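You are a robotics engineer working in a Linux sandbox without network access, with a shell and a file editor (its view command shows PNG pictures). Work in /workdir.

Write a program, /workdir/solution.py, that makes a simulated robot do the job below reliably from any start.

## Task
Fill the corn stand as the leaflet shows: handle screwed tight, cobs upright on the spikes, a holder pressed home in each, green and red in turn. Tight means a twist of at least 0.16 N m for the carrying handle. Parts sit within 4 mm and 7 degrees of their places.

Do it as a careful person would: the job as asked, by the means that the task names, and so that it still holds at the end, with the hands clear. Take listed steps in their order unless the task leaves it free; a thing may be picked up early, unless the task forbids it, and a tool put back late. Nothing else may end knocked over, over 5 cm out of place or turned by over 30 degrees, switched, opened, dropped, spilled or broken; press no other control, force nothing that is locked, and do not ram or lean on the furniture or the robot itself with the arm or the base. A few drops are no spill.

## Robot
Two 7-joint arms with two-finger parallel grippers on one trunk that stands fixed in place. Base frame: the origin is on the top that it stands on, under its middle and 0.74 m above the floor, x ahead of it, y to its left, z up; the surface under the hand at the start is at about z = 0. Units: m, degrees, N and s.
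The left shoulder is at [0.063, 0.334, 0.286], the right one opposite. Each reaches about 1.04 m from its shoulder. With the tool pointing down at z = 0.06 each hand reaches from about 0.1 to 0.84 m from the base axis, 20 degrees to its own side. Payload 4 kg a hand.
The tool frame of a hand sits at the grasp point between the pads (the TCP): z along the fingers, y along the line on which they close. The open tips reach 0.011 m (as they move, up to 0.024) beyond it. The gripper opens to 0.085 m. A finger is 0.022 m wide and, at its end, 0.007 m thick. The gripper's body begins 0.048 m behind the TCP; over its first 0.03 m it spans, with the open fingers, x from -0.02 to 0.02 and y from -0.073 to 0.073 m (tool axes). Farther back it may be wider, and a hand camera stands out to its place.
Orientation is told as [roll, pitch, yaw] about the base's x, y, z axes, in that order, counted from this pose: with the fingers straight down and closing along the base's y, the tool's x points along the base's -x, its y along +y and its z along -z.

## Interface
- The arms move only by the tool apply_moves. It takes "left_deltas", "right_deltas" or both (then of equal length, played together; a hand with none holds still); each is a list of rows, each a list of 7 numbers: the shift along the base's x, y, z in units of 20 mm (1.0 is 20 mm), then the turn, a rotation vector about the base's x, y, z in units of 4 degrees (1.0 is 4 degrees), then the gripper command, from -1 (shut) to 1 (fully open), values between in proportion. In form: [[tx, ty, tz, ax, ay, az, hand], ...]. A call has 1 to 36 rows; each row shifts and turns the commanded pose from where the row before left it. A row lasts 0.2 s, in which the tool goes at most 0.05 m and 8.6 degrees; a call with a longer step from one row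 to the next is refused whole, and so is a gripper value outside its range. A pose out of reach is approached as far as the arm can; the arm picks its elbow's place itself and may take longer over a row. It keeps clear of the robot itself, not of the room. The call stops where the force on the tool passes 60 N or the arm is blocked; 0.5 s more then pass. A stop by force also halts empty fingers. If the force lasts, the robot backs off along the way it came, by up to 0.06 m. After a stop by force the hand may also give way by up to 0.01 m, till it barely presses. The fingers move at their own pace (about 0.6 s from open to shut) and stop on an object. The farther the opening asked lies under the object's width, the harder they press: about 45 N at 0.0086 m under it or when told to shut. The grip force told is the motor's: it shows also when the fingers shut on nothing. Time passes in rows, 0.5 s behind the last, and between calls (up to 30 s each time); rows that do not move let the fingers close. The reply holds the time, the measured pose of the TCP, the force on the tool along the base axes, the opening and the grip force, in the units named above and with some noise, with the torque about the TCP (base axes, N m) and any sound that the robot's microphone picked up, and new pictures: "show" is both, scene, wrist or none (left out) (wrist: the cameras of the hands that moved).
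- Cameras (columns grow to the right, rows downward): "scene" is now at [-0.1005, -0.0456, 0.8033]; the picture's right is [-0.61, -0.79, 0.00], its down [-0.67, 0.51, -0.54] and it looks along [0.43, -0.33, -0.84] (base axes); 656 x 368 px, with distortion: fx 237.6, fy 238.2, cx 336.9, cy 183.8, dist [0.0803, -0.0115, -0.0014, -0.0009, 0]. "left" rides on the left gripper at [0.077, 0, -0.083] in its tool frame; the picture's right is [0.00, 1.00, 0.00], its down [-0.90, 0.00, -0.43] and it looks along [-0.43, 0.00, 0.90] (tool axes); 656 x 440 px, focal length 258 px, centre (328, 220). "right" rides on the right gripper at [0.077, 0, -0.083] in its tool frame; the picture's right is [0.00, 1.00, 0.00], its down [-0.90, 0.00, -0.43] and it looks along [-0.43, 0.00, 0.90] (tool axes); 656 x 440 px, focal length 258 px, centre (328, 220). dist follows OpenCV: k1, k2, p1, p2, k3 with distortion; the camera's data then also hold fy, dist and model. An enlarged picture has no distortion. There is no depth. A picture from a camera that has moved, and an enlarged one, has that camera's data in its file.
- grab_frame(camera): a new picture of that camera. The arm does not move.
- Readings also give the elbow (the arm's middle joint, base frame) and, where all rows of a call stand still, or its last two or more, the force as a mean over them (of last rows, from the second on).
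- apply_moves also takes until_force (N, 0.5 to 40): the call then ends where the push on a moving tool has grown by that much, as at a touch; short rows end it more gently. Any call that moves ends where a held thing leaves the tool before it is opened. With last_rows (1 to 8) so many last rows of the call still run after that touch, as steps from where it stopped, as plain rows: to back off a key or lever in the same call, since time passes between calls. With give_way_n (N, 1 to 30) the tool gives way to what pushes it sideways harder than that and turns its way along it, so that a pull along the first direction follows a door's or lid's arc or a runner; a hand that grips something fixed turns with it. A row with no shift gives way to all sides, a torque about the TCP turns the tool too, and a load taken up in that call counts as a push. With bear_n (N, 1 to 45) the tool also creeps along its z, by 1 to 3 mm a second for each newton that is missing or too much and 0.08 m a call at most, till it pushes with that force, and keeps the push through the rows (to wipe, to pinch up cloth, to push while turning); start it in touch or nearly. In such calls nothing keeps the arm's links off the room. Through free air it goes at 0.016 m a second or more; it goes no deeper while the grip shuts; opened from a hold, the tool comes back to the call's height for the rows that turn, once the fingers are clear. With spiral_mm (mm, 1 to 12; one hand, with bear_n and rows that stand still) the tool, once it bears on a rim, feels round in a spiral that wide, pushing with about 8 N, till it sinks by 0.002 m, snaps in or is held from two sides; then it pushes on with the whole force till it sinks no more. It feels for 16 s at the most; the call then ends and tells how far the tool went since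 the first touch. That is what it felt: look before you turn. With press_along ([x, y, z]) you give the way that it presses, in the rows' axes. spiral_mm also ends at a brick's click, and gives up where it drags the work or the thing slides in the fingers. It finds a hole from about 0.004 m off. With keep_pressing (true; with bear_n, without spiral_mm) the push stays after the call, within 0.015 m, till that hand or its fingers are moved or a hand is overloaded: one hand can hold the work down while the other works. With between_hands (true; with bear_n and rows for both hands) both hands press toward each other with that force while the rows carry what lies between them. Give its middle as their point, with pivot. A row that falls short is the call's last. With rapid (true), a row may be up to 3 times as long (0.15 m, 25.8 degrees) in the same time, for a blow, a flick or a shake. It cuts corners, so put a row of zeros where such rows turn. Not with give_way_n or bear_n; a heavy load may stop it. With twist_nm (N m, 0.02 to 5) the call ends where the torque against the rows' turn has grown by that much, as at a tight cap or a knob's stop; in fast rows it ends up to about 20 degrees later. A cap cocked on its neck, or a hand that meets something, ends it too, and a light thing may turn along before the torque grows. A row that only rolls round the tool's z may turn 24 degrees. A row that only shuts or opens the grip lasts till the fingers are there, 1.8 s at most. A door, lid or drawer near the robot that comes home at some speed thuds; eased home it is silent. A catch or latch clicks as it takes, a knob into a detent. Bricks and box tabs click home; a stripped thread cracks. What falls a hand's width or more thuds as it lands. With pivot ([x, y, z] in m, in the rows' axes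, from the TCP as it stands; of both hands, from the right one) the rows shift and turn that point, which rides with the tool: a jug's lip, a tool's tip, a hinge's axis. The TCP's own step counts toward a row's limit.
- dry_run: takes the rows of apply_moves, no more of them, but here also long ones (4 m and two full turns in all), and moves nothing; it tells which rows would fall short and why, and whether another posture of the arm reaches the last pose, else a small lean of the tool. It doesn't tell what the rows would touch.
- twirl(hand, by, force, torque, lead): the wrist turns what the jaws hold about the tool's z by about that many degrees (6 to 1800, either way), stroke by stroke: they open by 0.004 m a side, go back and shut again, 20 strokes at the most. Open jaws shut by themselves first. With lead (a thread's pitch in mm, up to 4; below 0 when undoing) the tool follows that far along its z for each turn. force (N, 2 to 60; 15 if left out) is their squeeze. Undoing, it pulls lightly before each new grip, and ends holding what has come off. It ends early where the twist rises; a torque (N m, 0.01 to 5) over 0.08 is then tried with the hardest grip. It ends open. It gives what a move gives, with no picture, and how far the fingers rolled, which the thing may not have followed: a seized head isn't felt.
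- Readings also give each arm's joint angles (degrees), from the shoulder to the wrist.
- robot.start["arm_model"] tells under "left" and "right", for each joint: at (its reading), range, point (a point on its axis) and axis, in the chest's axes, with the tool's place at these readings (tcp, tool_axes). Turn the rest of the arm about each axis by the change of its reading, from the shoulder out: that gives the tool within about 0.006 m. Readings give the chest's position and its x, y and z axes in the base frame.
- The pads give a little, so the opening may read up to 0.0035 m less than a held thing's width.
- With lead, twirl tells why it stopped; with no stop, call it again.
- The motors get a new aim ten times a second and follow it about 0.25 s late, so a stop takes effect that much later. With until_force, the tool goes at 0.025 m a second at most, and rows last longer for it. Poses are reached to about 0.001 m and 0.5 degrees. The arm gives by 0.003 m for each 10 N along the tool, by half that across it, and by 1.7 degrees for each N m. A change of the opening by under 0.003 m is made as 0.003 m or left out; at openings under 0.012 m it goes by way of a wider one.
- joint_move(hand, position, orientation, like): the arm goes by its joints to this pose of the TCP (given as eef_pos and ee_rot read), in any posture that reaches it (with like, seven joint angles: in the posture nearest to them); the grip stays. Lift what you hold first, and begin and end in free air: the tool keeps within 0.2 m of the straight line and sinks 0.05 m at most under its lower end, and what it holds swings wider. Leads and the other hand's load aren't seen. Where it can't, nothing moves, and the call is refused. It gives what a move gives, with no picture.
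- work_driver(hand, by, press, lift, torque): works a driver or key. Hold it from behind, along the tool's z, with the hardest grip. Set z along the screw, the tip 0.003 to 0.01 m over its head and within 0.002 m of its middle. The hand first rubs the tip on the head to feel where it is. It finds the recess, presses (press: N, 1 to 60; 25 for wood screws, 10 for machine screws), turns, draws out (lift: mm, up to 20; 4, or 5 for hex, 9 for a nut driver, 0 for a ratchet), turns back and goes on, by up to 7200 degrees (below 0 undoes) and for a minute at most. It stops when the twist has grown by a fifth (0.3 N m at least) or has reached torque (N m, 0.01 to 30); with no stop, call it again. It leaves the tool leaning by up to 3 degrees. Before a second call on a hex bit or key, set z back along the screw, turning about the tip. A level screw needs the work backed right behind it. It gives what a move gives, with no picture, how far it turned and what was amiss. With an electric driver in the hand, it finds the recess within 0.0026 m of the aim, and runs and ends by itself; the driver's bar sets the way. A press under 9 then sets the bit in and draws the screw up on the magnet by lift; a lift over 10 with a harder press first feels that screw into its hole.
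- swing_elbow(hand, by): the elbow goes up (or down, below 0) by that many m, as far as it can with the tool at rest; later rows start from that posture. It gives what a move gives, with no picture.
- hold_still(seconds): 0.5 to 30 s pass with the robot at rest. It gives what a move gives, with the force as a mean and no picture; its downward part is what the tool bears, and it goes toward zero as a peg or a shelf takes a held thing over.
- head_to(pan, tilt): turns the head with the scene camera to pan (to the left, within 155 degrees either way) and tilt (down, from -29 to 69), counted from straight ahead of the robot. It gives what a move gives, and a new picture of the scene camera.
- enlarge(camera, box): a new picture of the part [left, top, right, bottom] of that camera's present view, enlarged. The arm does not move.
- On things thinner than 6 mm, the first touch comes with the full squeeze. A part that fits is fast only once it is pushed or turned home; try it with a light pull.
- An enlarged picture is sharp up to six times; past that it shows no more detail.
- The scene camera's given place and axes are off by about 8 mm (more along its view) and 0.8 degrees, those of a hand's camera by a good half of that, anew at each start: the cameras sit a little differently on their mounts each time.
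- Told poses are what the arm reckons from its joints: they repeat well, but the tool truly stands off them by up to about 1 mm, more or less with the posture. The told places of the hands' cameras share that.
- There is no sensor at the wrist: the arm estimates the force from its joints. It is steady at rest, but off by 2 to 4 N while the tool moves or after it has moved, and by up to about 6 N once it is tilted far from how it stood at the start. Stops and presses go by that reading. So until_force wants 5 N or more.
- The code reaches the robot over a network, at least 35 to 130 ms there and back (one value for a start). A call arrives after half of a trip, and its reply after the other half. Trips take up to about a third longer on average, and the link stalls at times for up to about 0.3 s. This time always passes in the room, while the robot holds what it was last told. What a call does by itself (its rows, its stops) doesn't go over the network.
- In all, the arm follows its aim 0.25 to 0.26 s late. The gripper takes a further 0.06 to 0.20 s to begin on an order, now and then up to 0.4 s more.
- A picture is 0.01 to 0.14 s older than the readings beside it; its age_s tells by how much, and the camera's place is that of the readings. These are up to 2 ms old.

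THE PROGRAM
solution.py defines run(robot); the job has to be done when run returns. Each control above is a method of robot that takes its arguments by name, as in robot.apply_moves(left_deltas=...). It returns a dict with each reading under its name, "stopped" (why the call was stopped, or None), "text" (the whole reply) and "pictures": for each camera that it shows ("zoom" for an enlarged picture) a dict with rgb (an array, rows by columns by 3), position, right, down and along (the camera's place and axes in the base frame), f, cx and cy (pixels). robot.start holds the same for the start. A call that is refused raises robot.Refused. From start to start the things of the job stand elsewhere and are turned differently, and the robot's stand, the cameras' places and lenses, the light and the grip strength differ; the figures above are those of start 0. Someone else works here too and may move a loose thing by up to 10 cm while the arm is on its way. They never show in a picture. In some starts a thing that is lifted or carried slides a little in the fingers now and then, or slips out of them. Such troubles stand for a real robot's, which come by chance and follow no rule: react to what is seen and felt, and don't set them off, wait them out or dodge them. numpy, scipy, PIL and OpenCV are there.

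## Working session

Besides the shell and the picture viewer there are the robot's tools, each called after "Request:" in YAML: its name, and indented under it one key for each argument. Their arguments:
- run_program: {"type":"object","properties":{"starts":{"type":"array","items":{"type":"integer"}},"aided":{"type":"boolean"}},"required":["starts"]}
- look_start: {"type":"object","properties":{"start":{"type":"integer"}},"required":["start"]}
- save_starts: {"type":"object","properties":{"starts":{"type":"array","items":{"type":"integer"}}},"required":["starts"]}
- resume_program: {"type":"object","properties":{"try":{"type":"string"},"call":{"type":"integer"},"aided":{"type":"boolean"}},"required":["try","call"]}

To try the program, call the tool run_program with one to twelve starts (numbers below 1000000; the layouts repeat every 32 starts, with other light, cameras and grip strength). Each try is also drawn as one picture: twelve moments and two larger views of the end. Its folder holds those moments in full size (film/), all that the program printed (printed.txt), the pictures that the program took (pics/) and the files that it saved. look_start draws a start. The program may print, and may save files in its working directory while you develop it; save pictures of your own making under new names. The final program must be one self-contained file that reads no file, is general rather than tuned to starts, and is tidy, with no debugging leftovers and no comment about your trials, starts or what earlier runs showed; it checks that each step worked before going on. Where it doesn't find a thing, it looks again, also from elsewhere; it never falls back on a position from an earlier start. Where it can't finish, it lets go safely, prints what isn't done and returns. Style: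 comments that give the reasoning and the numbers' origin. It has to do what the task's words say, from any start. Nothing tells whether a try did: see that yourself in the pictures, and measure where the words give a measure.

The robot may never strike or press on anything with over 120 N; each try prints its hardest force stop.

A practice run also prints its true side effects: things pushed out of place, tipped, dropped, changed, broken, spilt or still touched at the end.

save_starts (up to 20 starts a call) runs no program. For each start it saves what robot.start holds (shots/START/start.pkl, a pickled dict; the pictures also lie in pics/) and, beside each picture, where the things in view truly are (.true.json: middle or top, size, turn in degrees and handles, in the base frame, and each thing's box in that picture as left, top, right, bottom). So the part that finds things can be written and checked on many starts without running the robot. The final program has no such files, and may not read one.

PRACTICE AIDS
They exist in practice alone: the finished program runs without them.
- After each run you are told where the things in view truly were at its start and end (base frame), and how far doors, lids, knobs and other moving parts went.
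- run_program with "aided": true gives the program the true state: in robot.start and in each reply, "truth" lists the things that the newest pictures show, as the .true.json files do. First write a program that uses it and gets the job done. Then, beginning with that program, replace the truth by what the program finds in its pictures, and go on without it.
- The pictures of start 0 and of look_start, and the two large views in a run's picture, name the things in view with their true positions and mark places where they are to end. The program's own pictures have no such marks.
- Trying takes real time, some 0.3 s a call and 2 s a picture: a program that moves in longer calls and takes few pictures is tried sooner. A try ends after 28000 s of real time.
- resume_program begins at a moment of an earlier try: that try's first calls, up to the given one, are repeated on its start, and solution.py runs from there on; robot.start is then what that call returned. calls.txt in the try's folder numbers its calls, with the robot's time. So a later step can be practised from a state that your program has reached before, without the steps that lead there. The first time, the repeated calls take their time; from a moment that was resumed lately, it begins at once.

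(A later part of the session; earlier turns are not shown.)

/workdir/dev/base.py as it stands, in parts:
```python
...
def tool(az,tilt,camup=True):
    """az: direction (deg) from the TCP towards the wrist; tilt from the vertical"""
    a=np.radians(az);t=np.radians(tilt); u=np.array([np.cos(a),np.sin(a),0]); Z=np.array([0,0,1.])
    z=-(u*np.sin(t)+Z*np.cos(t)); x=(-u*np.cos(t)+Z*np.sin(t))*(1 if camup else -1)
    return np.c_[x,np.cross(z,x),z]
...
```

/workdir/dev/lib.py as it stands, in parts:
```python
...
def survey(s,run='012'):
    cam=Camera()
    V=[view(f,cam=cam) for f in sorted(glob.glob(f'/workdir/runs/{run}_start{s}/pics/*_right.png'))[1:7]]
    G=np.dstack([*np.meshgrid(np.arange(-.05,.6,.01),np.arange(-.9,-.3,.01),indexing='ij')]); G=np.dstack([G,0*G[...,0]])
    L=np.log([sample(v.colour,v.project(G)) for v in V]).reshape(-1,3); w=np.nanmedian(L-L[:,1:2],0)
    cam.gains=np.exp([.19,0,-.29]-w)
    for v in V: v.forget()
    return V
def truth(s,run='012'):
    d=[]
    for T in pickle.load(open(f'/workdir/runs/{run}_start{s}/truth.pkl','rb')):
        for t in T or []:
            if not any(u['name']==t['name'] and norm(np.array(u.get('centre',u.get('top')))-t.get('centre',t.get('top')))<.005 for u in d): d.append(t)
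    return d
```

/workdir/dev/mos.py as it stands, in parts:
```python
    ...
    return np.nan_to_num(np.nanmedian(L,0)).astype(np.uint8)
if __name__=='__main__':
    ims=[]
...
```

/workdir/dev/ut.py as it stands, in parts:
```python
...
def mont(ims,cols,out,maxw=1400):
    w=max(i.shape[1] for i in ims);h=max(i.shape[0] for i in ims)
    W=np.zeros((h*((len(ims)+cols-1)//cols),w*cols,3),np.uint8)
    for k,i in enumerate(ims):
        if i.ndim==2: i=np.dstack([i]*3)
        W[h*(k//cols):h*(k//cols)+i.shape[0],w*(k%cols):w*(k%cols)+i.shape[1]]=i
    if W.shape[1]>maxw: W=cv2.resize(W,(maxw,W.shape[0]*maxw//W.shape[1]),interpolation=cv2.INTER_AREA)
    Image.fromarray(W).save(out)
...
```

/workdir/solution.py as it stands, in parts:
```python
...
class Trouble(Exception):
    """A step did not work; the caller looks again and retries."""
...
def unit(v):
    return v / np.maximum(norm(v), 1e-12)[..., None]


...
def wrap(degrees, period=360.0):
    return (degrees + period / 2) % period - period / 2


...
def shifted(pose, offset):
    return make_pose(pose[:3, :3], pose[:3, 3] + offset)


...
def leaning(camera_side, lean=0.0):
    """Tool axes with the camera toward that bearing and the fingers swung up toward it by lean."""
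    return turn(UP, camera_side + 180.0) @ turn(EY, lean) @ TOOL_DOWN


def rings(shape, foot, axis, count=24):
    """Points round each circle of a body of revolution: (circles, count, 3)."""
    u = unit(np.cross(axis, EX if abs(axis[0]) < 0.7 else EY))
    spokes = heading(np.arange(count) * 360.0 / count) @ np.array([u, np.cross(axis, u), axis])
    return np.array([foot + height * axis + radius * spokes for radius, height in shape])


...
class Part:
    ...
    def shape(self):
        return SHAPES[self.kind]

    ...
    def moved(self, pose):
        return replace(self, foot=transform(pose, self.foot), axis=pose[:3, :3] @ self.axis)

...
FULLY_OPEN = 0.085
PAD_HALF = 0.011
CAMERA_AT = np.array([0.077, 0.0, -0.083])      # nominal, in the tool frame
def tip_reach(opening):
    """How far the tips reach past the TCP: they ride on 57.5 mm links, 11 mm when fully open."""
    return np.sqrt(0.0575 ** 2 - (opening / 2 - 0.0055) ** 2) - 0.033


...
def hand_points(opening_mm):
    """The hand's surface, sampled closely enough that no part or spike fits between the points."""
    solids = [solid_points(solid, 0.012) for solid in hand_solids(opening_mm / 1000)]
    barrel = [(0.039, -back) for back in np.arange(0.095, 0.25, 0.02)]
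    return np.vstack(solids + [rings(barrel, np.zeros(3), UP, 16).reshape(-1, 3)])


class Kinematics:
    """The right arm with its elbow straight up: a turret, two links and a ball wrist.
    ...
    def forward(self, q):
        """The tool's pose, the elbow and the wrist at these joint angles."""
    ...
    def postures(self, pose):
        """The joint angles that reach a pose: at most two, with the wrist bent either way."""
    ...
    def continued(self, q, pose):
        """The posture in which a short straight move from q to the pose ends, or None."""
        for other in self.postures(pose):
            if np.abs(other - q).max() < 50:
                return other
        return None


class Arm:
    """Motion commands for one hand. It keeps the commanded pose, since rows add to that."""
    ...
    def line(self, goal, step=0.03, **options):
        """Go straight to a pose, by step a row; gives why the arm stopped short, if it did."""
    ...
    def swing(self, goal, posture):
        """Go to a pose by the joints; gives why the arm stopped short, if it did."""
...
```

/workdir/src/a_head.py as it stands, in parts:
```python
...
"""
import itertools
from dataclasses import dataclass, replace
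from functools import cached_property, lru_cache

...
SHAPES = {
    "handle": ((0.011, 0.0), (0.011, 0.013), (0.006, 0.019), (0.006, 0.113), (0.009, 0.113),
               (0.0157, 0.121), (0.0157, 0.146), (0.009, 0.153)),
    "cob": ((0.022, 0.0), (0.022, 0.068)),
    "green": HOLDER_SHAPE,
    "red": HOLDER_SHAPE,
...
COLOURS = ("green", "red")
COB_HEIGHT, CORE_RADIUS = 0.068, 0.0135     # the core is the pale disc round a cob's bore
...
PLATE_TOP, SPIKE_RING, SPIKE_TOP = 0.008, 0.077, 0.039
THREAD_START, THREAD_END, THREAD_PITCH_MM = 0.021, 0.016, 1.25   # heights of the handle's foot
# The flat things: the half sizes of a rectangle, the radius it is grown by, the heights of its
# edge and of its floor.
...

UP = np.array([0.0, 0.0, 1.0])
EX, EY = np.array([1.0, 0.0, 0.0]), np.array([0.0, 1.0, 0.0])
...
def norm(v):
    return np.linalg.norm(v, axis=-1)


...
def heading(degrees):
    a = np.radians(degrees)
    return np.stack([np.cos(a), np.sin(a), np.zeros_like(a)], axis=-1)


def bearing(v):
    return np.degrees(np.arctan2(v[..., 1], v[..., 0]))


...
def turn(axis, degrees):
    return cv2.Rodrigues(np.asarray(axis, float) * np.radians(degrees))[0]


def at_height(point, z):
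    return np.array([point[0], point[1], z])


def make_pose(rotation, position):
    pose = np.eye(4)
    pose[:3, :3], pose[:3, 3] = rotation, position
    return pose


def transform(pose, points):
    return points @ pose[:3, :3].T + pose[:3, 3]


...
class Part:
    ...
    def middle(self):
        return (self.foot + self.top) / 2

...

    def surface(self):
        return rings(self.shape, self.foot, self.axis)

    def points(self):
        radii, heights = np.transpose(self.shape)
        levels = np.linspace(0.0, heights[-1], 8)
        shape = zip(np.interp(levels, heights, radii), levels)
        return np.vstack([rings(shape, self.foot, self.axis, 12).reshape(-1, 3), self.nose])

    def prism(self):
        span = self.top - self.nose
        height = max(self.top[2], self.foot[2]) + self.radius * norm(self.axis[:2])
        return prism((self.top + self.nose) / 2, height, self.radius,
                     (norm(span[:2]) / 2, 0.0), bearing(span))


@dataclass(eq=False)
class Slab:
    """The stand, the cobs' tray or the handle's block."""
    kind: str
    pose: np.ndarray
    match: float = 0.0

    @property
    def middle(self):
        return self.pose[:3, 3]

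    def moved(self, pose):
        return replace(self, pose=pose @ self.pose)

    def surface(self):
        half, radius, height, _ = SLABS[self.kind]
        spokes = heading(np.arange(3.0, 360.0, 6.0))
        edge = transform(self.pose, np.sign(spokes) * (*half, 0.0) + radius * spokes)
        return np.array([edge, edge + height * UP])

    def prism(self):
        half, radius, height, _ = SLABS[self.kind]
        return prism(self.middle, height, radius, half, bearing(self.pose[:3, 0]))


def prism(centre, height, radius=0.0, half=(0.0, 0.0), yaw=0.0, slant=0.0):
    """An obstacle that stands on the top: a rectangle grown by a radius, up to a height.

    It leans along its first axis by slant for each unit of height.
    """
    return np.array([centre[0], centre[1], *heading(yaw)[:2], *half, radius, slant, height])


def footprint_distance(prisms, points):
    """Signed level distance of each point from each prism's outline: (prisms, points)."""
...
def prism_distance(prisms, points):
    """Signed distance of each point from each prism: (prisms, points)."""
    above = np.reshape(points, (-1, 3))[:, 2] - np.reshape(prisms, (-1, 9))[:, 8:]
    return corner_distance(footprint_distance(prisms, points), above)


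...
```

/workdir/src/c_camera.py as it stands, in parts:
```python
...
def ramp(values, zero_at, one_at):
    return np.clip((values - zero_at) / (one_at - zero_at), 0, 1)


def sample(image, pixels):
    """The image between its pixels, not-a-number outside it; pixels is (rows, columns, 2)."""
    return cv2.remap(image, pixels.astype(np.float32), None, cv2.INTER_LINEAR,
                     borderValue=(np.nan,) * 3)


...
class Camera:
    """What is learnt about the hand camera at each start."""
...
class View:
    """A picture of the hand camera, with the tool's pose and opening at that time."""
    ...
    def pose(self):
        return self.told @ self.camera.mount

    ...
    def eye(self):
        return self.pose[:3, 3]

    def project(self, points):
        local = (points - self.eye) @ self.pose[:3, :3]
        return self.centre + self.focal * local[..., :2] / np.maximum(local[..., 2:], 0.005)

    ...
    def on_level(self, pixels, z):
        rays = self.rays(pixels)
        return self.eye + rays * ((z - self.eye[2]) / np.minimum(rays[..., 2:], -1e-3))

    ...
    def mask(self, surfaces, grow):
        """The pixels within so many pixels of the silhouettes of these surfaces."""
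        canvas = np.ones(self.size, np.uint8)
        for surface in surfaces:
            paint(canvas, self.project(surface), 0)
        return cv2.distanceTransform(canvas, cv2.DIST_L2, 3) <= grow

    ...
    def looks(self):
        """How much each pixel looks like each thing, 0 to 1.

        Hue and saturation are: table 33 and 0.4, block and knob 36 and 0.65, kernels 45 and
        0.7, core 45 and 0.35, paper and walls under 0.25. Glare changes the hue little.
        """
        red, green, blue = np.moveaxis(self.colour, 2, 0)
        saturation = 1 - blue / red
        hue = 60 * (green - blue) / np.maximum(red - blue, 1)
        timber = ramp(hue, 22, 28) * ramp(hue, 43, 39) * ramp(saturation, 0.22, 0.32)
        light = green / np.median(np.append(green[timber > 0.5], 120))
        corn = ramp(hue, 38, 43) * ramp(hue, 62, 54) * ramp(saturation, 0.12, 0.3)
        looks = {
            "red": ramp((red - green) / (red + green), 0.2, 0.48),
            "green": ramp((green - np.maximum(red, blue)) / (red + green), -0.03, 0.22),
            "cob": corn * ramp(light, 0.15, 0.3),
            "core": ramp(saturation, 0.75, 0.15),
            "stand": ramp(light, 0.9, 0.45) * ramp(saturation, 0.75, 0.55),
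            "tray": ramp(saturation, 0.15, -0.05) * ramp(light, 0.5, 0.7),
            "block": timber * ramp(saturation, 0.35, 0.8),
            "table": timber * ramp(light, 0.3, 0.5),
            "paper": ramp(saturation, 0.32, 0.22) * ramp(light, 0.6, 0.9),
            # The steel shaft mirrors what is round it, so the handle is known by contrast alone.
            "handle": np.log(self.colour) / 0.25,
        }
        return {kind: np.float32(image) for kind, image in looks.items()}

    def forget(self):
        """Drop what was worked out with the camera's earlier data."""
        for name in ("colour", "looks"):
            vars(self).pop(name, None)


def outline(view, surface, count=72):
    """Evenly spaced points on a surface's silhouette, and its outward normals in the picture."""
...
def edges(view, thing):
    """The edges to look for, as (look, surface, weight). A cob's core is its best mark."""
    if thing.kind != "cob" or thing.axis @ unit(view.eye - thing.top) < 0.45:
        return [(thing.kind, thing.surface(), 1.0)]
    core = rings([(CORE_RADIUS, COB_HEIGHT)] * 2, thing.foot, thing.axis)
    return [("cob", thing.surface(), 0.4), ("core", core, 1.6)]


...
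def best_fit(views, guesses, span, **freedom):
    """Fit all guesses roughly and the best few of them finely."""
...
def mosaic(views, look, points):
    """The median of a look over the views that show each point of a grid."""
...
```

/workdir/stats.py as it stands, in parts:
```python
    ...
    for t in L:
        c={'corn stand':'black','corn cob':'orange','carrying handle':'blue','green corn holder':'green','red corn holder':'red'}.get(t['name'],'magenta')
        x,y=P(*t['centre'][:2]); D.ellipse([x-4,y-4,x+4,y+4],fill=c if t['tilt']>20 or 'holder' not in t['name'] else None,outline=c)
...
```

```bash
cd /workdir && python3 - <<'EOF'
s=open('src/a_head.py').read()
a=s.index('# The flat things'); b=s.index('UP = np.array')
s=s[:a]+'''PEG_OFFSET = 0.05           # the handle's peg, from the middle of the block
LYING_SLOPE = {"handle": 2.0, "cob": 0.0, "green": -7.0, "red": -7.0}   # from foot to top

# The larger things are rectangles of these half sizes, grown by a radius, with the heights of
# their edges and floors. A leaflet stands at 60 degrees, hence its slant.
Form = namedtuple("Form", "half radius height floor slant", defaults=[0.0])
FORMS = {
    "stand": Form((0.0, 0.0), 0.110, 0.014, PLATE_TOP),
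    "tray": Form((0.110, 0.082), 0.025, 0.014, 0.004),
    "block": Form((0.090, 0.100), 0.0, 0.024, 0.024),
    "leaflet": Form((0.001, 0.210), 0.0, 0.260, 0.0, slant=0.577),
}

'''+s[b:]
s=s.replace('import itertools\n','import itertools\nfrom collections import namedtuple\n')
a=s.index('    def surface(self):\n        half, radius'); b=s.index('def prism(centre, height')
s=s[:a]+'''    def surface(self):
        form = FORMS[self.kind]
        spokes = heading(np.arange(1.5, 360.0, 3.0))
        edge = np.sign(spokes) * (*form.half, 0.0) + form.radius * spokes
        return transform(self.pose, np.array([edge, edge + form.height * (UP + form.slant * EX)]))

    def prism(self, height=None):
        form = FORMS[self.kind]
        return prism(self.middle, height or form.height, form.radius, form.half,
                     bearing(self.pose[:3, 0]), form.slant)

    def covers(self, point, margin=0.0):
        return footprint_distance(self.prism(), point).item() < -margin


'''+s[b:]
s=s.replace('''"""The stand, the cobs' tray or the handle's block."""''','''"""The stand, the cobs' tray, the handle's block or a leaflet."""''')
s=s.replace('''def prism(centre, height''','''def resting(kind, point, floor, direction=None):
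    """A part on a floor with its thickest stretch over a point: upright, or lying toward direction."""
    if direction is None:
        return Part(kind, at_height(point, floor), UP)
    axis = turn(np.cross(heading(direction), UP), LYING_SLOPE[kind]) @ heading(direction)
    return Part(kind, at_height(point - BELLY[kind] * axis, floor + SHAPES[kind][0][0]), axis)


def prism(centre, height''',1)
s=s.replace('LYING_SLOPE = ','BELLY = {"handle": 0.1335, "cob": 0.034, "green": 0.017, "red": 0.017}  # middle of the body\nLYING_SLOPE = ',1)
open('src/a_head.py','w').write(s)
s=open('src/c_camera.py').read()
s=s.replace('''"tray": ramp(saturation, 0.15, -0.05) * ramp(light, 0.5, 0.7),''','''"tray": ramp(saturation, 0.08, -0.1) * ramp(light, 0.4, 0.6),''')
s=s.replace('''            "table": timber * ramp(light, 0.3, 0.5),
            "paper": ramp(saturation, 0.32, 0.22) * ramp(light, 0.6, 0.9),
''','''            "leaflet": ramp(saturation, 0.45, 0.1) * ramp(light, 0.4, 1.4),
''')
open('src/c_camera.py','w').write(s)
EOF
cat > src/d_room.py <<'EOF'
# ---------------------------------------------------------------------------------------------
# What stands where
# ---------------------------------------------------------------------------------------------
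CELL = 0.003        # the top within the arm's reach, as a grid of points
GROUND = np.moveaxis(np.mgrid[-0.2:0.85:CELL, -1.3:0.45:CELL, 0:1], 0, -1)[:, :, 0]

# The least match by which a thing counts as seen: about half of what the real one gives.
LEAST_MATCH = {"handle": 0.5, "cob": 0.3, "green": 0.35, "red": 0.35,
               "stand": 0.15, "tray": 0.15, "block": 0.06, "leaflet": 0.1}


def blur(image, width):
    return cv2.GaussianBlur(image, (0, 0), width / CELL)


def peaks(image, least):
    """The ground points at which an image of the ground has a peak, the highest first."""
    found = (image == cv2.dilate(image, np.ones((11, 11)))) & (image > least)
    return GROUND[found][np.argsort(-image[found])]


def seen(thing):
    return thing.match > LEAST_MATCH[thing.kind]


class Room:
    """The map. A seat on the stand is named (kind of part, number of the spike)."""

    def __init__(self, shoulder):
        # The robot's own columns, with the berth that the arm gives them: two arms and the head.
        self.columns = [prism(shoulder, 0.34, 0.06), prism(shoulder * [1, -1, 1], 0.8, 0.1),
                        prism((-0.08, 0.0), 0.9, 0.08)]
        self.scenery = list(self.columns)
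        self.slabs = {}
        self.loose = []
        self.filled = []

    @property
    def stand(self):
        return self.slabs["stand"]

    def seated(self, seat):
        """The part as it is to end in a seat."""
        kind, spike = seat
        if kind == "handle":
            return Part(kind, at_height(self.stand.middle, THREAD_END), UP)
        foot = transform(self.stand.pose, SPIKE_RING * heading(45.0 * spike))
        return Part(kind, at_height(foot, PLATE_TOP + (kind != "cob") * COB_HEIGHT), UP)

    def floor(self, point):
        return max([FORMS[kind].floor for kind, slab in self.slabs.items() if slab.covers(point)],
                   default=0.0)

    def obstacles(self, part=None, seats=None):
        """All but this part as prisms, with these seats filled (or those that are by now)."""
        # A rim is of no account for a part that lies well inside it.
        prisms = [slab.prism(FORMS[kind].floor if part and slab.covers(part.middle) else None)
                  for kind, slab in self.slabs.items()]
        if "stand" in self.slabs:
            prisms += [prism(self.seated(("cob", k)).foot, SPIKE_TOP, 0.005) for k in range(8)]
            prisms += [self.seated(seat).prism() for seat in seats or self.filled]
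        prisms += [other.prism() for other in self.loose if other is not part]
        return np.array(self.scenery + prisms)

    def showing(self, views, point):
        """The views in which neither the hand nor the scenery hides a point."""
        def shows(view):
            if np.isnan(sample(view.colour, view.project(point)[None, None])).any():
                return False
            return prism_distance(self.scenery, np.linspace(point, view.eye, 60)).min() > -0.012
        return [view for view in views if shows(view)]

    def map_scenery(self, views):
        """Find the two leaflets, the wall behind them and the wall on the right."""
        pale = mosaic(views, "leaflet", GROUND)
        # A leaflet's foot is a long edge across the top, with the paper on its far side.
        strip = cv2.blur(pale, (round(2 * FORMS["leaflet"].half[1] / CELL), 15))
        feet = (np.roll(strip, -8, axis=0) - np.roll(strip, 8, axis=0)) * (GROUND[..., 0] > 0.3)
        guesses = [Slab("leaflet", make_pose(np.eye(3), foot)) for foot in peaks(feet, 0.1)[:12]]
        self.scenery = list(self.columns)
        for nearest in (True, False):
            if not guesses:
                break
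            leaflet = best_fit(views, guesses, 0.06)
            back = leaflet.middle + 0.2 * leaflet.pose[:3, 0]
            self.scenery.append(prism(back, 0.28, 0.0, (0.2, 0.22), bearing(leaflet.pose[:3, 0]),
                                      FORMS["leaflet"].slant))
            if nearest:
                # A leaflet is 0.2 m deep with its prop, so the wall can be no nearer than that.
                self.scenery.append(prism(back + EX, 2.0, half=(1.0, 3.0)))
            guesses = [guess for guess in guesses if guess.middle[1] > leaflet.middle[1] + 0.42]
        columns = mosaic(views, "core", GROUND[70:270, :230]).mean(axis=0)
        edge = np.argmax(np.convolve(columns, [-1] * 8 + [1] * 8, "valid")) + 8
        self.scenery.append(prism(GROUND[0, edge] - EY, 2.0, 0.01, (3.0, 1.0)))

    def find_slab(self, views, kind):
        """Search the whole top for the stand, the tray or the block."""
        look = mosaic(views, kind, GROUND + FORMS[kind].height * UP)
        patches = blur(look, 0.05) - 0.7 * blur(look, 0.12)
        spots = [spot for spot in peaks(patches, 0.02) if self.showing(views, spot)][:3]
        fits = [best_fit(self.showing(views, spot),
                         [Slab(kind, make_pose(turn(UP, yaw), spot))
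                          for yaw in ([0] if kind == "stand" else range(0, 180, 30))], 0.04)
                for spot in spots]
        return max(filter(seen, fits), key=lambda slab: slab.match, default=None)

    def hints(self, view, kind, upright):
        """Pixels that may show such a part, and how far over its floor that spot is."""
        height = BELLY[kind] if upright else SHAPES[kind][0][0]
        if kind == "cob" and upright:
            height = COB_HEIGHT
        pixels = view.project(GROUND + height * UP)

        def look(name, width):
            return blur(np.nan_to_num(sample(view.looks[name], pixels)), width)

        if kind == "handle":
            spots = peaks(look("block", 0.009) - look("block", 0.03), 0.15)
        elif kind == "cob" and upright:
            spots = peaks((look("core", 0.006) - look("core", 0.012)) * look("cob", 0.015), 0.02)
        else:
            spots = peaks(look(kind, 0.7 * SHAPES[kind][0][0]), 0.3)
        return view.project(spots + height * UP), height

    def find_parts(self, views, kind, known=(), near=None, attitudes=(True, False)):
        """The parts of a kind besides the known ones, all over the top or only near a point."""
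        found = []
        for upright, view in itertools.product(attitudes, views):
            pixels, height = self.hints(view, kind, upright)
            for pixel in pixels:
                taken = view.mask([part.surface() for part in (*known, *found)], 3)
                if sample(np.float32(taken), pixel[None, None]).item() != 0:
                    continue
                guesses = self.guesses(view, pixel, kind, height, upright)
                spot = guesses[0].foot + BELLY[kind] * guesses[0].axis
                showing = self.showing(views, spot)
                if view not in showing or (near is not None and norm((spot - near)[:2]) > 0.05):
                    continue
                part = best_fit(showing, guesses, 0.012)
                if seen(part) and all(norm(part.middle - other.middle) > 1.4 * part.radius
                                      for other in (*known, *found)):
                    found.append(part)
        return sorted(found, key=lambda part: -part.match)

    def guesses(self, view, pixel, kind, height, upright):
        """The ways in which a part may rest where a pixel shows it."""
        floor = self.floor(view.on_level(pixel, height + 0.012))
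        spot = view.on_level(pixel, height + floor)
        if upright:
            return [resting(kind, spot, floor)]
        directions = {"handle": range(0, 360, 15), "cob": range(0, 180, 30)}
        guesses = [resting(kind, spot, floor, d) for d in directions.get(kind, range(0, 360, 45))]
        # A holder can also stand, with its pin in one of the block's holes.
        top = FORMS["block"].floor
        spot = view.on_level(pixel, top + BELLY[kind])
        if kind in COLOURS and self.floor(spot) == top:
            guesses.append(resting(kind, spot, top))
        return guesses


EOF
cat > dev/t_survey.py <<'EOF'
from lib import *
NM={'handle':'carrying handle','cob':'corn cob','green':'green corn holder','red':'red corn holder'}
def err(p,T):
    c=(p.top+p.nose)/2
    d=min((c-t['centre'] for t in T if t['name']==NM[p.kind]),key=norm); return d
def draw(v,things,z=1):
    im=cv2.resize(v.rgb,None,fx=z,fy=z,interpolation=cv2.INTER_CUBIC)
    for t in things:
        if (t.middle-v.eye)@v.pose[:3,2]<.03: continue
        for _,sf,_ in edges(v,t):
            p=(v.project(outline(v,sf)[0])+.5)*z-.5
            for q in p: cv2.circle(im,tuple(np.clip(q*8,-9999,99999).round().astype(int).tolist()),4,(0,255,255),-1,cv2.LINE_AA,3)
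    return im
if __name__=='__main__':
  ims=[]
  for s in map(int,sys.argv[1:]):
    V=survey(s); T=truth(s); R=Room(np.array([.06,-.33,.286])); t=time.time()
    R.map_scenery(V); print(s,'scen',[p[[0,1,3]].round(3).tolist() for p in R.scenery[3:]],round(time.time()-t,1))
    for k in('stand','tray','block'):
        R.slabs[k]=b=R.find_slab(V,k); print('  ',k,b.middle[:2],round(bearing(b.pose[:3,0])),round(b.match,2),round(time.time()-t,1),end='')
    print()
    P=[]
    g=[resting('handle',transform(R.slabs['block'].pose,d*PEG_OFFSET*EX),.024) for d in(1,-1)]
    hs=[best_fit(R.showing(V,x.top) or V,[x],.012) for x in g]; print('   handle',[(round(h.match,2),int(norm(err(h,T))*1000)) for h in hs]); P+=hs
    for k in('cob','green','red'):
        F=R.find_parts(V,k,attitudes=(k=='cob',)); P+=F
        print('  ',k,' '.join('%.2f/%d%s'%(p.match,norm(err(p,T))*1000,'u'*int(p.upright and k!='cob')) for p in F),round(time.time()-t,1))
    ims.append(draw(V[2],P+list(R.slabs.values())))
  mont(ims,2,'/tmp/a%s.png'%sys.argv[1])
EOF
cd dev && (python3 t_survey.py 0 1 3 4 5 8 > /tmp/o1 2>&1 & sleep 1; python3 t_survey.py 11 12 13 17 19 30 > /tmp/o2 2>&1; wait; cat /tmp/o1 /tmp/o2)
```

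```text
0 scen [[0.693, -0.32, -0.064], [1.693, -0.32, 0.0], [0.728, 0.363, -0.011], [-0.2, -1.94, 0.0]] 0.7
   stand [ 0.3469 -0.3821] 0 0.55 0.8   tray [ 0.2781 -0.1138] 1 0.85 1.5   block [0.3367 0.3565] 90 0.29 2.1
   handle [(np.float64(0.0), 1017), (np.float64(0.05), 914)]
   cob 0.95/6 0.69/7 0.66/6 0.64/5 0.62/5 0.43/34 0.42/24 0.37/6 0.31/44 3.9
   green 0.88/7 0.74/15 0.63/8 0.42/15 5.0
   red 0.76/6 0.75/7 0.74/6 7.5
1 scen [[0.715, -0.52, -0.007], [1.715, -0.52, 0.0], [0.718, 0.16, 0.003], [-0.2, -2.132, 0.0]] 0.8
   stand [ 0.3118 -0.5741] 0 0.52 1.0   tray [ 0.3572 -0.3267] -2 0.76 1.4   block [ 0.3184 -0.8114] 0 0.17 2.0
   handle [(np.float64(0.79), 3), (np.float64(0.51), 90)]
   cob 0.64/2 0.64/4 0.51/1 0.47/2 0.46/3 0.41/31 0.35/29 0.35/31 0.31/34 0.31/29 5.2
   green 0.69/2 0.56/1 0.53/1 0.53/1 6.4
   red 0.61/2 0.57/2u 0.49/4 0.46/247 8.4
3 scen [[0.723, -0.574, -0.007], [1.723, -0.574, 0.0], [0.726, 0.165, 0.005], [-0.2, -2.144, 0.0]] 0.9
   stand [ 0.3126 -0.5703] 0 0.72 1.0   tray [ 0.3203 -0.3027] 0 0.79 1.4   block [ 0.3172 -0.8143] -1 0.25 2.1
   handle [(np.float64(0.83), 3), (np.float64(0.54), 89)]
   cob 1.01/3 0.99/3 0.91/2 0.85/2 0.74/1 0.72/2 0.71/2 0.67/3 0.46/36 0.43/31 0.33/311 0.32/33 0.31/30 0.31/429 4.4
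   green 0.84/3 0.82/2 0.75/1u 0.71/4 5.3
   red 0.87/0 0.83/3 0.72/3 0.64/3 7.0
4 scen [[0.724, -0.366, 0.007], [1.724, -0.366, 0.0], [0.784, 0.406, -0.055], [-0.2, -1.937, 0.0]] 0.7
   stand [ 0.3129 -0.3679] 0 0.7 0.9   tray [ 0.3621 -0.1233] 3 0.66 1.6   block [ 0.3176 -0.6131] 1 0.19 2.4
   handle [(np.float64(0.86), 2), (np.float64(0.41), 100)]
   cob 0.84/2 0.79/0 0.76/1 0.76/3 0.75/1 0.72/3 0.69/1 0.64/1 0.35/270 0.34/347 0.32/318 4.7
   green 0.83/2 0.78/3 0.71/1 0.64/0 5.8
   red 0.83/2u 0.77/2 0.74/3 0.62/4 0.36/618 7.5
5 scen [[0.645, -0.682, 0.027], [1.645, -0.682, 0.0], [0.667, 0.109, -0.006], [-0.2, -2.183, 0.0]] 0.9
   stand [ 0.093  -0.6299] 0 0.67 1.0   tray [ 0.2647 -0.3722] 172 0.73 1.5   block [0.2624 0.1056] 0 0.22 2.3
   handle [(np.float64(0.44), 976), (np.float64(0.37), 980)]
   cob 0.79/3 0.71/3 0.67/3 0.66/3 0.60/3 0.60/2 0.47/34 0.41/35 0.39/33 0.34/33 0.33/37 0.31/34 0.30/51 4.5
   green 0.81/5 0.72/4 0.60/4 0.59/4 5.4
   red 0.71/3 0.69/4 0.67/4 0.40/5 6.9
8 scen [[0.659, -0.355, 0.022], [1.659, -0.355, 0.0], [0.73, 0.407, -0.072], [-0.2, -1.94, 0.0]] 0.6
   stand [ 0.2672 -0.3682] 0 0.43 0.8   tray [ 0.2418 -0.1237] 0 0.86 1.5   block [ 0.2697 -0.6107] -179 0.2 2.5
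   handle [(np.float64(0.57), 103), (np.float64(0.8), 5)]
   cob 0.87/7 0.75/7 0.75/9 0.75/8 0.73/7 0.72/8 0.67/8 0.61/9 0.48/31 0.35/233 0.34/387 3.9
   green 0.80/7 0.71/4 0.68/5 0.51/6u 4.6
   red 0.73/8 0.73/5 0.63/6 0.50/6 6.5
11 scen [[0.714, -0.552, -0.007], [1.714, -0.552, 0.0], [0.723, 0.165, 0.005], [-0.2, -2.144, 0.0]] 1.3
   stand [ 0.3126 -0.5674] 0 0.48 1.6   tray [ 0.3281 -0.3067] 2 0.77 2.0   block [ 0.3265 -0.8204] 179 0.16 2.7
   handle [(np.float64(0.43), 95), (np.float64(0.72), 5)]
   cob 0.82/4 0.59/5 0.54/2 0.54/4 0.53/1 0.53/36 0.52/3 0.42/35 0.40/26 0.31/32 5.1
   green 0.52/9 0.52/1 0.46/3 0.43/3 6.1
   red 0.62/3 0.56/2 0.48/1 0.43/7 8.2
12 scen [[0.721, -0.372, -0.007], [1.721, -0.372, 0.0], [0.724, 0.366, -0.008], [-0.2, -1.937, 0.0]] 0.8
   stand [ 0.2842 -0.3706] 0 0.78 0.9   tray [ 0.359  -0.1221] 2 0.82 1.7   block [ 0.3183 -0.6116] 180 0.17 2.5
   handle [(np.float64(0.41), 115), (np.float64(0.77), 3)]
   cob 0.85/3 0.75/2 0.74/1 0.71/4 0.70/2 0.70/3 0.61/2 0.60/1 0.37/342 0.36/383 0.33/30 0.31/40 5.1
   green 0.79/3 0.52/3 0.51/4 0.45/1 6.1
   red 0.79/4 0.64/5 0.59/2 0.44/7 7.9
13 scen [[0.726, -0.567, 0.02], [1.726, -0.567, 0.0], [0.722, 0.163, 0.013], [-0.2, -2.141, 0.0]] 0.8
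   stand [ 0.3093 -0.574 ] 0 0.67 1.0   tray [ 0.3519 -0.3209] -4 0.86 1.2   block [ 0.3194 -0.8198] -180 0.2 1.8
   handle [(np.float64(0.48), 89), (np.float64(0.79), 3)]
   cob 0.84/5 0.75/5 0.71/3 0.64/5 0.55/36 0.51/5 0.43/27 0.42/29 0.38/28 0.32/324 0.31/27 0.31/27 4.3
   green 0.72/4 0.72/6 0.68/4 0.67/4 5.3
   red 0.63/4 0.58/8 0.48/0 0.45/4 7.5
17 scen [[0.717, -0.37, 0.001], [1.717, -0.37, 0.0], [0.72, 0.352, -0.003], [-0.2, -1.928, 0.0]] 0.8
   stand [ 0.3129 -0.3724] 0 0.64 0.9   tray [ 0.308  -0.1199] 2 0.73 1.6   block [0.3306 0.3499] 0 0.27 2.3
   handle [(np.float64(0.0), 959), (np.float64(0.0), 964)]
   cob 0.76/1 0.74/1 0.65/2 0.61/0 0.58/3 0.52/4 0.52/0 0.42/2 0.42/35 0.36/349 0.30/299 0.30/239 4.5
   green 0.72/1 0.64/5 0.63/5 0.56/5 5.4
   red 0.73/4 0.67/6 0.62/5 0.62/6 0.36/581 6.9
19 scen [[0.698, -0.333, -0.006], [1.698, -0.333, 0.0], [0.77, 0.345, -0.185], [-0.2, -1.94, 0.0]] 0.7
   stand [ 0.3173 -0.3686] 0 0.56 0.9   tray [ 0.2872 -0.102 ] 1 0.79 1.5   block [ 0.3209 -0.6129] 0 0.17 2.2
   handle [(np.float64(0.78), 5), (np.float64(0.38), 114)]
   cob 0.92/7 0.70/7 0.69/6 0.66/6 0.66/5 0.44/30 0.39/27 0.39/6 0.32/334 0.31/52 0.31/36 3.7
   green 0.78/6 0.70/6 0.69/14 0.67/6 4.5
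   red 0.80/7 0.75/5 0.60/6 0.53/261 6.7
30 scen [[0.727, -0.373, -0.002], [1.727, -0.373, 0.0], [0.726, 0.366, -0.002], [-0.2, -1.937, 0.0]] 0.8
   stand [ 0.3159 -0.3689] 0 0.57 1.0   tray [ 0.3655 -0.1139] 3 0.66 1.7   block [ 0.3198 -0.6102] 0 0.21 2.6
   handle [(np.float64(0.79), 3), (np.float64(0.6), 103)]
   cob 0.71/5 0.60/6 0.59/5 0.50/4 0.49/4 0.49/2 0.46/4 0.41/4 0.32/52 5.3
   green 0.81/3 0.77/6 0.75/4 0.70/7 6.3
   red 0.88/5u 0.81/4 0.68/5 0.63/5 8.2
```

```bash
cd /workdir && cat > src/e_plan.py <<'EOF'
# ---------------------------------------------------------------------------------------------
# Planning
# ---------------------------------------------------------------------------------------------
RISE = 0.09         # the hand comes and goes straight from this high: a cob then clears the others
SKIM = 0.002        # the least height of a fingertip over the floor; poses are good to 1 mm
WIDTH = {"handle": 0.0314, "cob": 0.044, "green": 0.0156, "red": 0.0156}

# A pose in which the hand works, with its opening, how much it is disliked, and the joint angles
# at RISE over it.
Stop = namedtuple("Stop", "pose opening cost posture", defaults=[None])


def pinch(rotation, point, width, inset, edge=0.0):
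    """The pose that has a point between the pads: inset behind the tips, edge along the tool's x."""
    return make_pose(rotation, point - rotation @ [edge, 0.0, tip_reach(width) - inset])


def over_floor(pose, floor, width, opening):
    """The pose, raised till the fingertips clear the floor all the way from open to shut."""
    corners = np.array([(x, side * (gap / 2 + 0.007), tip_reach(gap)) for x in (-PAD_HALF, PAD_HALF)
                        for side in (-1, 1) for gap in (width, opening)])
    return shifted(pose, max(floor + SKIM - transform(pose, corners)[:, 2].min(), 0.0) * UP)


def lying_grasp(part, rotation, opening):
    """The pose that takes a lying part across its body."""
    width = WIDTH[part.kind]
    if part.kind in COLOURS:
        # A corner of the pads goes 6 mm past the axis, and their edge stays 7 mm from the foot:
        # pads that caught the wider flange would let the holder swivel.
        along = rotation[:, 2] @ part.axis
        down = unit(rotation[:, 2] - along * part.axis)
        square = rotation[:, 2] @ down
        corner = 0.007 + (2 * PAD_HALF * square if along < 0 else 0.0137 * along / square)
        pose = pinch(rotation, part.foot + corner * part.axis + 0.006 * down, width, 0.0,
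                     np.sign(rotation[:, 0] @ down) * PAD_HALF)
    else:
        height = 0.05 if part.kind == "cob" else BELLY["handle"]
        pose = pinch(rotation, part.foot + height * part.axis, width, 0.012)
    return over_floor(pose, part.foot[2] - part.shape[0][0], width, opening)


def seating_grasps(part):
    """The grasps from which a part can be set down upright."""
    width = WIDTH[part.kind]
    opening = width + 0.016
    if not part.upright:
        # What the hand does not lean here, it must lean at the seat; 30 degrees suits both.
        return [Stop(lying_grasp(part, leaning(bearing(part.axis), -lean), opening), opening,
                     abs(lean - 30) / 20) for lean in range(10, 51, 5)]
    # The pads cover the part's top end. Only a hand straight over the handle can screw it in.
    height, inset, leans = {
        "handle": (BELLY["handle"], 0.019, [0]),
        "cob": (0.053, 0.015, [0, 20, -20, 35, -35, 50]),
    }.get(part.kind, (0.023, 0.011, [0, 20, 40]))
    point = part.foot + height * part.axis
    return [Stop(pinch(leaning(side, lean), point, width, inset), opening, abs(lean - 2) / 15)
            for lean in leans for side in range(0, 360, 15)]


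def shifting_grasps(part):
    """The grasps that are only good for laying a lying part down elsewhere.

    Wedged against something, it may leave room for the fingers only aslant or end to end.
    """
    width, direction = WIDTH[part.kind], bearing(part.axis)
    opening = 2 * part.radius + 0.007
    grasps = [Stop(lying_grasp(part, turn(heading(direction), roll) @ leaning(direction + side, lean),
                               opening), opening, abs(lean) / 30 + abs(roll) / 5)
              for side in (0, 180) for lean in range(-45, 46, 15) for roll in (-10, 0, 10)]
    ends = rings(part.shape, part.foot, part.axis).reshape(-1, 3)
    for skew, lean in itertools.product(range(0, 360, 15), (0, -20, 20, -35, 35)):
        if abs(wrap(skew, 180)) in (15, 30, 45, 90):
            rotation = leaning(direction + skew, lean)
            across = (np.vstack([ends, part.nose]) - part.middle) @ rotation[:, 1]
            middle = part.middle + rotation[:, 1] * (across.max() + across.min()) / 2
            opening = np.ptp(across) + 0.008
            pose = over_floor(pinch(rotation, middle, width, 0.015), part.foot[2] - part.shape[0][0],
                              opening - 0.012 if skew % 90 == 0 else width, min(opening, FULLY_OPEN))
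            grasps += [Stop(pose, opening, 4 + abs(lean) / 15)] * int(opening < FULLY_OPEN)
    return grasps


def setting(held, foot, side):
    """The pose that has the held part upright at a place, with the camera toward a bearing."""
    rotation = leaning(side, np.degrees(np.arctan2(held.axis[0], -held.axis[2])))
    return make_pose(rotation, foot - rotation @ held.foot)


class Planner:
    """Chooses grasps, postures and ways that the arm reaches and that keep off the room."""

    def __init__(self, kinematics, room):
        self.kinematics, self.room = kinematics, room
        self.failures = 0       # of the step in hand; they make the choice stray from the best

    def clearance(self, obstacles, q, opening, held=None):
        """The least gap between the obstacles and the hand, what it holds and the forearm."""
        pose, elbow, wrist = self.kinematics.forward(q)
        spine = np.linspace(pose[:3, 3], wrist, 8)
        gap = prism_distance(obstacles, np.linspace(wrist, elbow, 6)).min() - 0.07
        local = hand_points(round(opening * 1000))
        if held:
            local = np.vstack([local, held.points()])
            spine = np.vstack([spine, transform(pose, held.nose)])
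        points = transform(pose, local)
        near = obstacles[prism_distance(obstacles, spine).min(axis=1) < 0.14]
        gaps = prism_distance(near, points).min(axis=0, initial=0.04)
        # The fingertips may skim the table. The rest needs a berth that grows with its distance
        # from them, as errors of angle do.
        distance = norm(local - 0.02 * UP)
        gaps = np.minimum(gaps, points[:, 2] + 0.01) - 0.04 * np.maximum(distance - 0.03, 0)
        return min(gap, gaps.min())

    def usable(self, stop, obstacles, rise=RISE):
        """The stop in each posture that reaches it from above, dearer if it is tight or cramped."""
        for q in self.kinematics.postures(stop.pose):
            above = self.kinematics.continued(q, shifted(stop.pose, rise * UP))
            # With the wrist nearly straight, the tool can't follow a line.
            if above is None or min(abs(q[5]), abs(above[5])) < 10 or q[5] * above[5] < 0:
                continue
            gap = min(self.clearance(obstacles, at, stop.opening) for at in (q, above))
            if gap > 0.0005:
                spare = np.min([(at - self.kinematics.low, self.kinematics.high - at)
                                for at in (q, above)])
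                cost = stop.cost + 6 * ramp(gap, 0.010, 0.0) ** 2 + ramp(spare, 10, 0)
                yield stop._replace(cost=cost, posture=above)

    def best(self, stops, joints):
        """The cheapest stop, counting the way to it, or None."""
        chance = np.random.default_rng(self.failures)
        priced = [stop._replace(cost=stop.cost + np.abs(stop.posture - joints).max() / 120
                                + max(self.failures - 1, 0) * chance.random()) for stop in stops]
        return min(priced, key=lambda stop: stop.cost, default=None)

    def choose(self, stops, obstacles, joints, rise=RISE):
        return self.best([way for stop in stops for way in self.usable(stop, obstacles, rise)], joints)

    def set_down(self, held, foot, joints, obstacles):
        """How to set a held part upright at a place and let go of it, or None."""
        stops = [Stop(setting(held, foot, side), WIDTH[held.kind] + 0.010, 0.0)
                 for side in range(0, 360, 10)]
        return self.choose(stops, obstacles, joints)

    def take(self, part, foot, joints, seats=None):
        """How to take a part so that it can be set upright at a place, or None."""
        obstacles = self.room.obstacles(part, seats)
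        endings, options = {}, []
        for grasp in seating_grasps(part):
            for stop in self.usable(grasp, obstacles):
                held = part.moved(np.linalg.inv(stop.pose))
                lean = round(held.axis[0], 2)
                if lean not in endings:
                    endings[lean] = self.set_down(held, foot, joints, obstacles)
                if endings[lean]:
                    options.append(stop._replace(cost=stop.cost + endings[lean].cost))
        return self.best(options, joints)

    def viewpoint(self, point, joints, held, sides=range(0, 360, 30), slant=0.0, distance=0.36):
        """Where to look down on a point, so that it shows well above the fingers, or None."""
        stops = []
        for side, extra in itertools.product(sides, (0, 10, -10, 20, -20, 30)):
            rotation = leaning(side, slant + extra + 10)
            eye = point - distance * leaning(side, slant + extra)[:, 2]
            stops.append(Stop(make_pose(rotation, eye - rotation @ CAMERA_AT), FULLY_OPEN,
                              abs(extra) / 10))
        obstacles = self.room.obstacles()
        ways = [way for stop in stops for way in self.usable(stop, obstacles, 0.0)
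                if self.clearance(obstacles, way.posture, FULLY_OPEN, held) > 0.015]
        return self.best(ways, joints)

    def route(self, start, goal, opening, held):
        """Postures that lead from one to the other clear of the room: direct, or by higher ones."""
        def raised(q, height):
            above = self.kinematics.continued(q, shifted(self.kinematics.forward(q)[0], height * UP))
            return [] if above is None else [above]

        def hanging(q):
            return [np.array([q[0], 8.0, 0.0, 92.0, 0.0, 80.0, q[6]])]      # tool down, 0.34 m up

        obstacles = self.room.obstacles()
        ends = [self.clearance(obstacles, q, opening, held) - 0.003 for q in (start, goal)]
        leaving, arriving = ([[], raised(q, 0.07), raised(q, 0.15), raised(q, 0.1) + hanging(q)]
                             for q in (start, goal))
        ways = [[start, *a, *b, *c[::-1], goal]
                for a, b, c in itertools.product(leaving, ([], hanging((start + goal) / 2)), arriving)]
        for way in sorted(ways, key=lambda w: (np.abs(np.diff(w, axis=0)).max(axis=1) + 10).sum()):
            path = np.vstack([np.linspace(a, b, int(np.abs(b - a).max() / 3) + 2)
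                              for a, b in zip(way, way[1:])])
            if all(self.clearance(obstacles, q, opening, held) > min(0.02, *ends) for q in path):
                return [q for a, b in zip(way, way[1:]) for q in self.legs(a, b)]
        raise Trouble("no clear way for the arm")

    def legs(self, start, goal):
        """Halve a move by the joints till it neither bulges nor sags more than the robot allows."""
        track = np.array([self.kinematics.forward(q)[0][:3, 3] for q in np.linspace(start, goal, 9)])
        bulge = norm(track - np.linspace(track[0], track[-1], 9)).max()
        if bulge < 0.12 and track[:, 2].min() > track[[0, -1], 2].min() - 0.025:
            return [goal]
        return self.legs(start, (start + goal) / 2) + self.legs((start + goal) / 2, goal)


EOF
python3 - <<'EOF'
s=open('/workdir/src/c_camera.py').read()
s=s.replace('''"block": timber * ramp(saturation, 0.35, 0.8),''','''"block": timber * ramp(saturation, 0.35, 0.8) * ramp(hue, 27, 31),''')
s=s.replace('''"core": ramp(saturation, 0.75, 0.15),''','''"pale": ramp(saturation, 0.75, 0.15),
            "core": ramp(saturation, 0.75, 0.25) * ramp(saturation, 0.03, 0.15) * ramp(hue, 35, 39),''')
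open('/workdir/src/c_camera.py','w').write(s)
s=open('/workdir/src/d_room.py').read()
s=s.replace('mosaic(views, "core", GROUND[70:270','mosaic(views, "pale", GROUND[70:270')
open('/workdir/src/d_room.py','w').write(s)
EOF
cat > dev/collect2.py <<'EOF'
class Job:
    def __init__(self, robot):
        self.robot=robot; self.arm=Arm(robot,'right'); self.kin=Kinematics(robot.start)
        self.room=Room(self.kin.shoulder); self.planner=Planner(self.kin,self.room); self.camera=Camera(); self.held=None
        self.first=View(self.camera,robot.start['pictures']['right'],self.arm.pose,self.arm.opening); self.log=[]
    def look(self,points=None,tag=''):
        if points is None:
            r=self.robot.grab_frame(camera='right'); pic=r['pictures']['right']
        else:
            px=self.first.project(transform(self.first.tool@np.linalg.inv(self.arm.pose),points.reshape(-1,3)))
            box=np.clip([px.min(0)-12,px.max(0)+12],0,self.first.size[::-1]).astype(int).ravel().tolist()
            r=self.robot.enlarge(camera='right',box=box); pic=r['pictures']['zoom']
        self.log.append(dict(tag=tag,tool=self.arm.pose,opening=self.arm.opening,truth=r.get('truth')))
        return View(self.camera,pic,self.arm.pose,self.arm.opening)
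    def travel(self,pose,q):
        way=self.planner.route(self.arm.joints,q,self.arm.opening,self.held)
        for k,p in enumerate(way):
            st=self.arm.swing(pose if k==len(way)-1 else self.kin.forward(p)[0],p)
            if st: print('STOP',st)
def run(robot):
    import pickle,traceback
    J=Job(robot)
    try: go(J,robot)
    except Exception: traceback.print_exc(limit=-2)
    pickle.dump(J.log,open('log.pkl','wb')); pickle.dump([l['truth'] for l in J.log],open('truth.pkl','wb'))
def go(J,robot):
    arm=J.arm; kin=J.kin; R=J.room
    left=Arm(robot,'left')
    base=kin.shoulder*[1,-1,0]
    left.line(make_pose(left.aim[:3,:3],at_height(left.aim[:3,3],0.38)),0.045)
    sw=20-bearing(left.aim[:3,3]-base)
    left.line(make_pose(turn(UP,sw)@left.aim[:3,:3],base+0.36*heading(20)+0.38*UP),0.045)
    out=arm.aim[:3,3]-kin.shoulder
    arm.line(make_pose(arm.aim[:3,:3],at_height(kin.shoulder+0.36*heading(bearing(out)),0.40)),0.045)
    V=[]
    L=[(50,10),(20,25),(-10,10),(-40,25),(-65,10),(-90,25)]
    if bearing(out)<-30: L=L[::-1]
    for az,lean in L:
        Ro=leaning(az,lean); cam=at_height(kin.shoulder+0.46*heading(az),0.5); P=make_pose(Ro,cam-Ro@CAMERA_AT)
        q=min(kin.postures(P),key=lambda q:abs(q[4])+abs(q[6])); arm.swing(P,q); V.append(J.look(tag='survey'))
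    G=GROUND[50:270:3,130:330:3]
    L=np.log([sample(v.colour,v.project(G)) for v in V]).reshape(-1,3); J.camera.gains=np.exp([.19,0,-.29]-np.nanmedian(L-L[:,1:2],0))
    for v in V: v.forget()
    R.map_scenery(V)
    for k in('stand','tray','block'): R.slabs[k]=R.find_slab(V,k)
    g=[resting('handle',transform(R.slabs['block'].pose,d*PEG_OFFSET*EX),.024) for d in(1,-1)]
    h=max([best_fit(R.showing(V,x.top) or V,[x],.012) for x in g],key=lambda p:p.match); R.loose=[h]
    az=bearing(R.stand.middle-kin.shoulder); c=R.stand.middle
    for side,slant,dist in((-120,15,.33),(-60,-15,.34),(0,0,.36),(0,25,.36),(60,-15,.34),(120,15,.33)):
        st=J.planner.viewpoint(c,arm.joints,None,[az+side+d for d in(0,-15,15)],slant,dist)
        if st is None: print('none',side); continue
        J.travel(st.pose,st.posture); J.look(R.stand.surface(),'stand')
    st=J.planner.take(h,R.seated(('handle',0)).foot,arm.joints); J.travel(shifted(st.pose,RISE*UP),st.posture)
    J.look(np.array([h.surface()+d*.02 for d in(EX,EY,-EX,-EY)]),'handle')
    print('t',arm.reading['t'])
EOF
cat src/[a-e]_*.py dev/collect2.py > solution.py; python3 -c "import solution"; cd dev; python3 t_survey.py 0 5 17 | grep -v scen
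```

```text
   stand [ 0.3469 -0.3821] 0 0.55 0.9   tray [ 0.2781 -0.1138] 1 0.85 1.7   block [ 0.3213 -0.6127] 0 0.18 2.7
   handle [(np.float64(0.76), 5), (np.float64(0.34), 88)]
   cob 0.75/7 0.75/7 0.74/6 0.73/7 0.69/5 0.69/7 0.65/8 0.50/174 0.48/7 0.39/265 0.38/336 0.35/405 4.4
   green 0.88/7 0.74/15 0.63/8 0.42/15 5.5
   red 0.76/6 0.75/7 0.74/6 8.2
   stand [ 0.093  -0.6299] 0 0.67 1.2   tray [ 0.2647 -0.3722] 172 0.73 1.7   block [ 0.2656 -0.8609] -179 0.17 2.7
   handle [(np.float64(0.47), 104), (np.float64(0.84), 4)]
   cob 0.89/3 0.84/4 0.79/3 0.75/2 0.71/12 0.67/2 0.66/3 0.58/3 0.48/115 0.34/553 0.33/154 0.32/307 4.7
   green 0.81/5 0.72/4 0.60/4 0.59/4 5.6
   red 0.71/3 0.69/4 0.67/4 0.40/5 7.0
   stand [ 0.3129 -0.3724] 0 0.64 1.0   tray [ 0.308  -0.1199] 2 0.73 1.7   block [ 0.3121 -0.6127] 1 0.16 2.5
   handle [(np.float64(0.81), 4), (np.float64(0.45), 122)]
   cob 0.87/3 0.85/1 0.82/1 0.73/5 0.73/2 0.67/3 0.66/0 0.61/3 0.50/357 0.35/144 5.0
   green 0.72/1 0.64/5 0.63/5 0.56/5 6.0
   red 0.73/4 0.67/6 0.62/5 0.62/6 0.36/581 7.4
```

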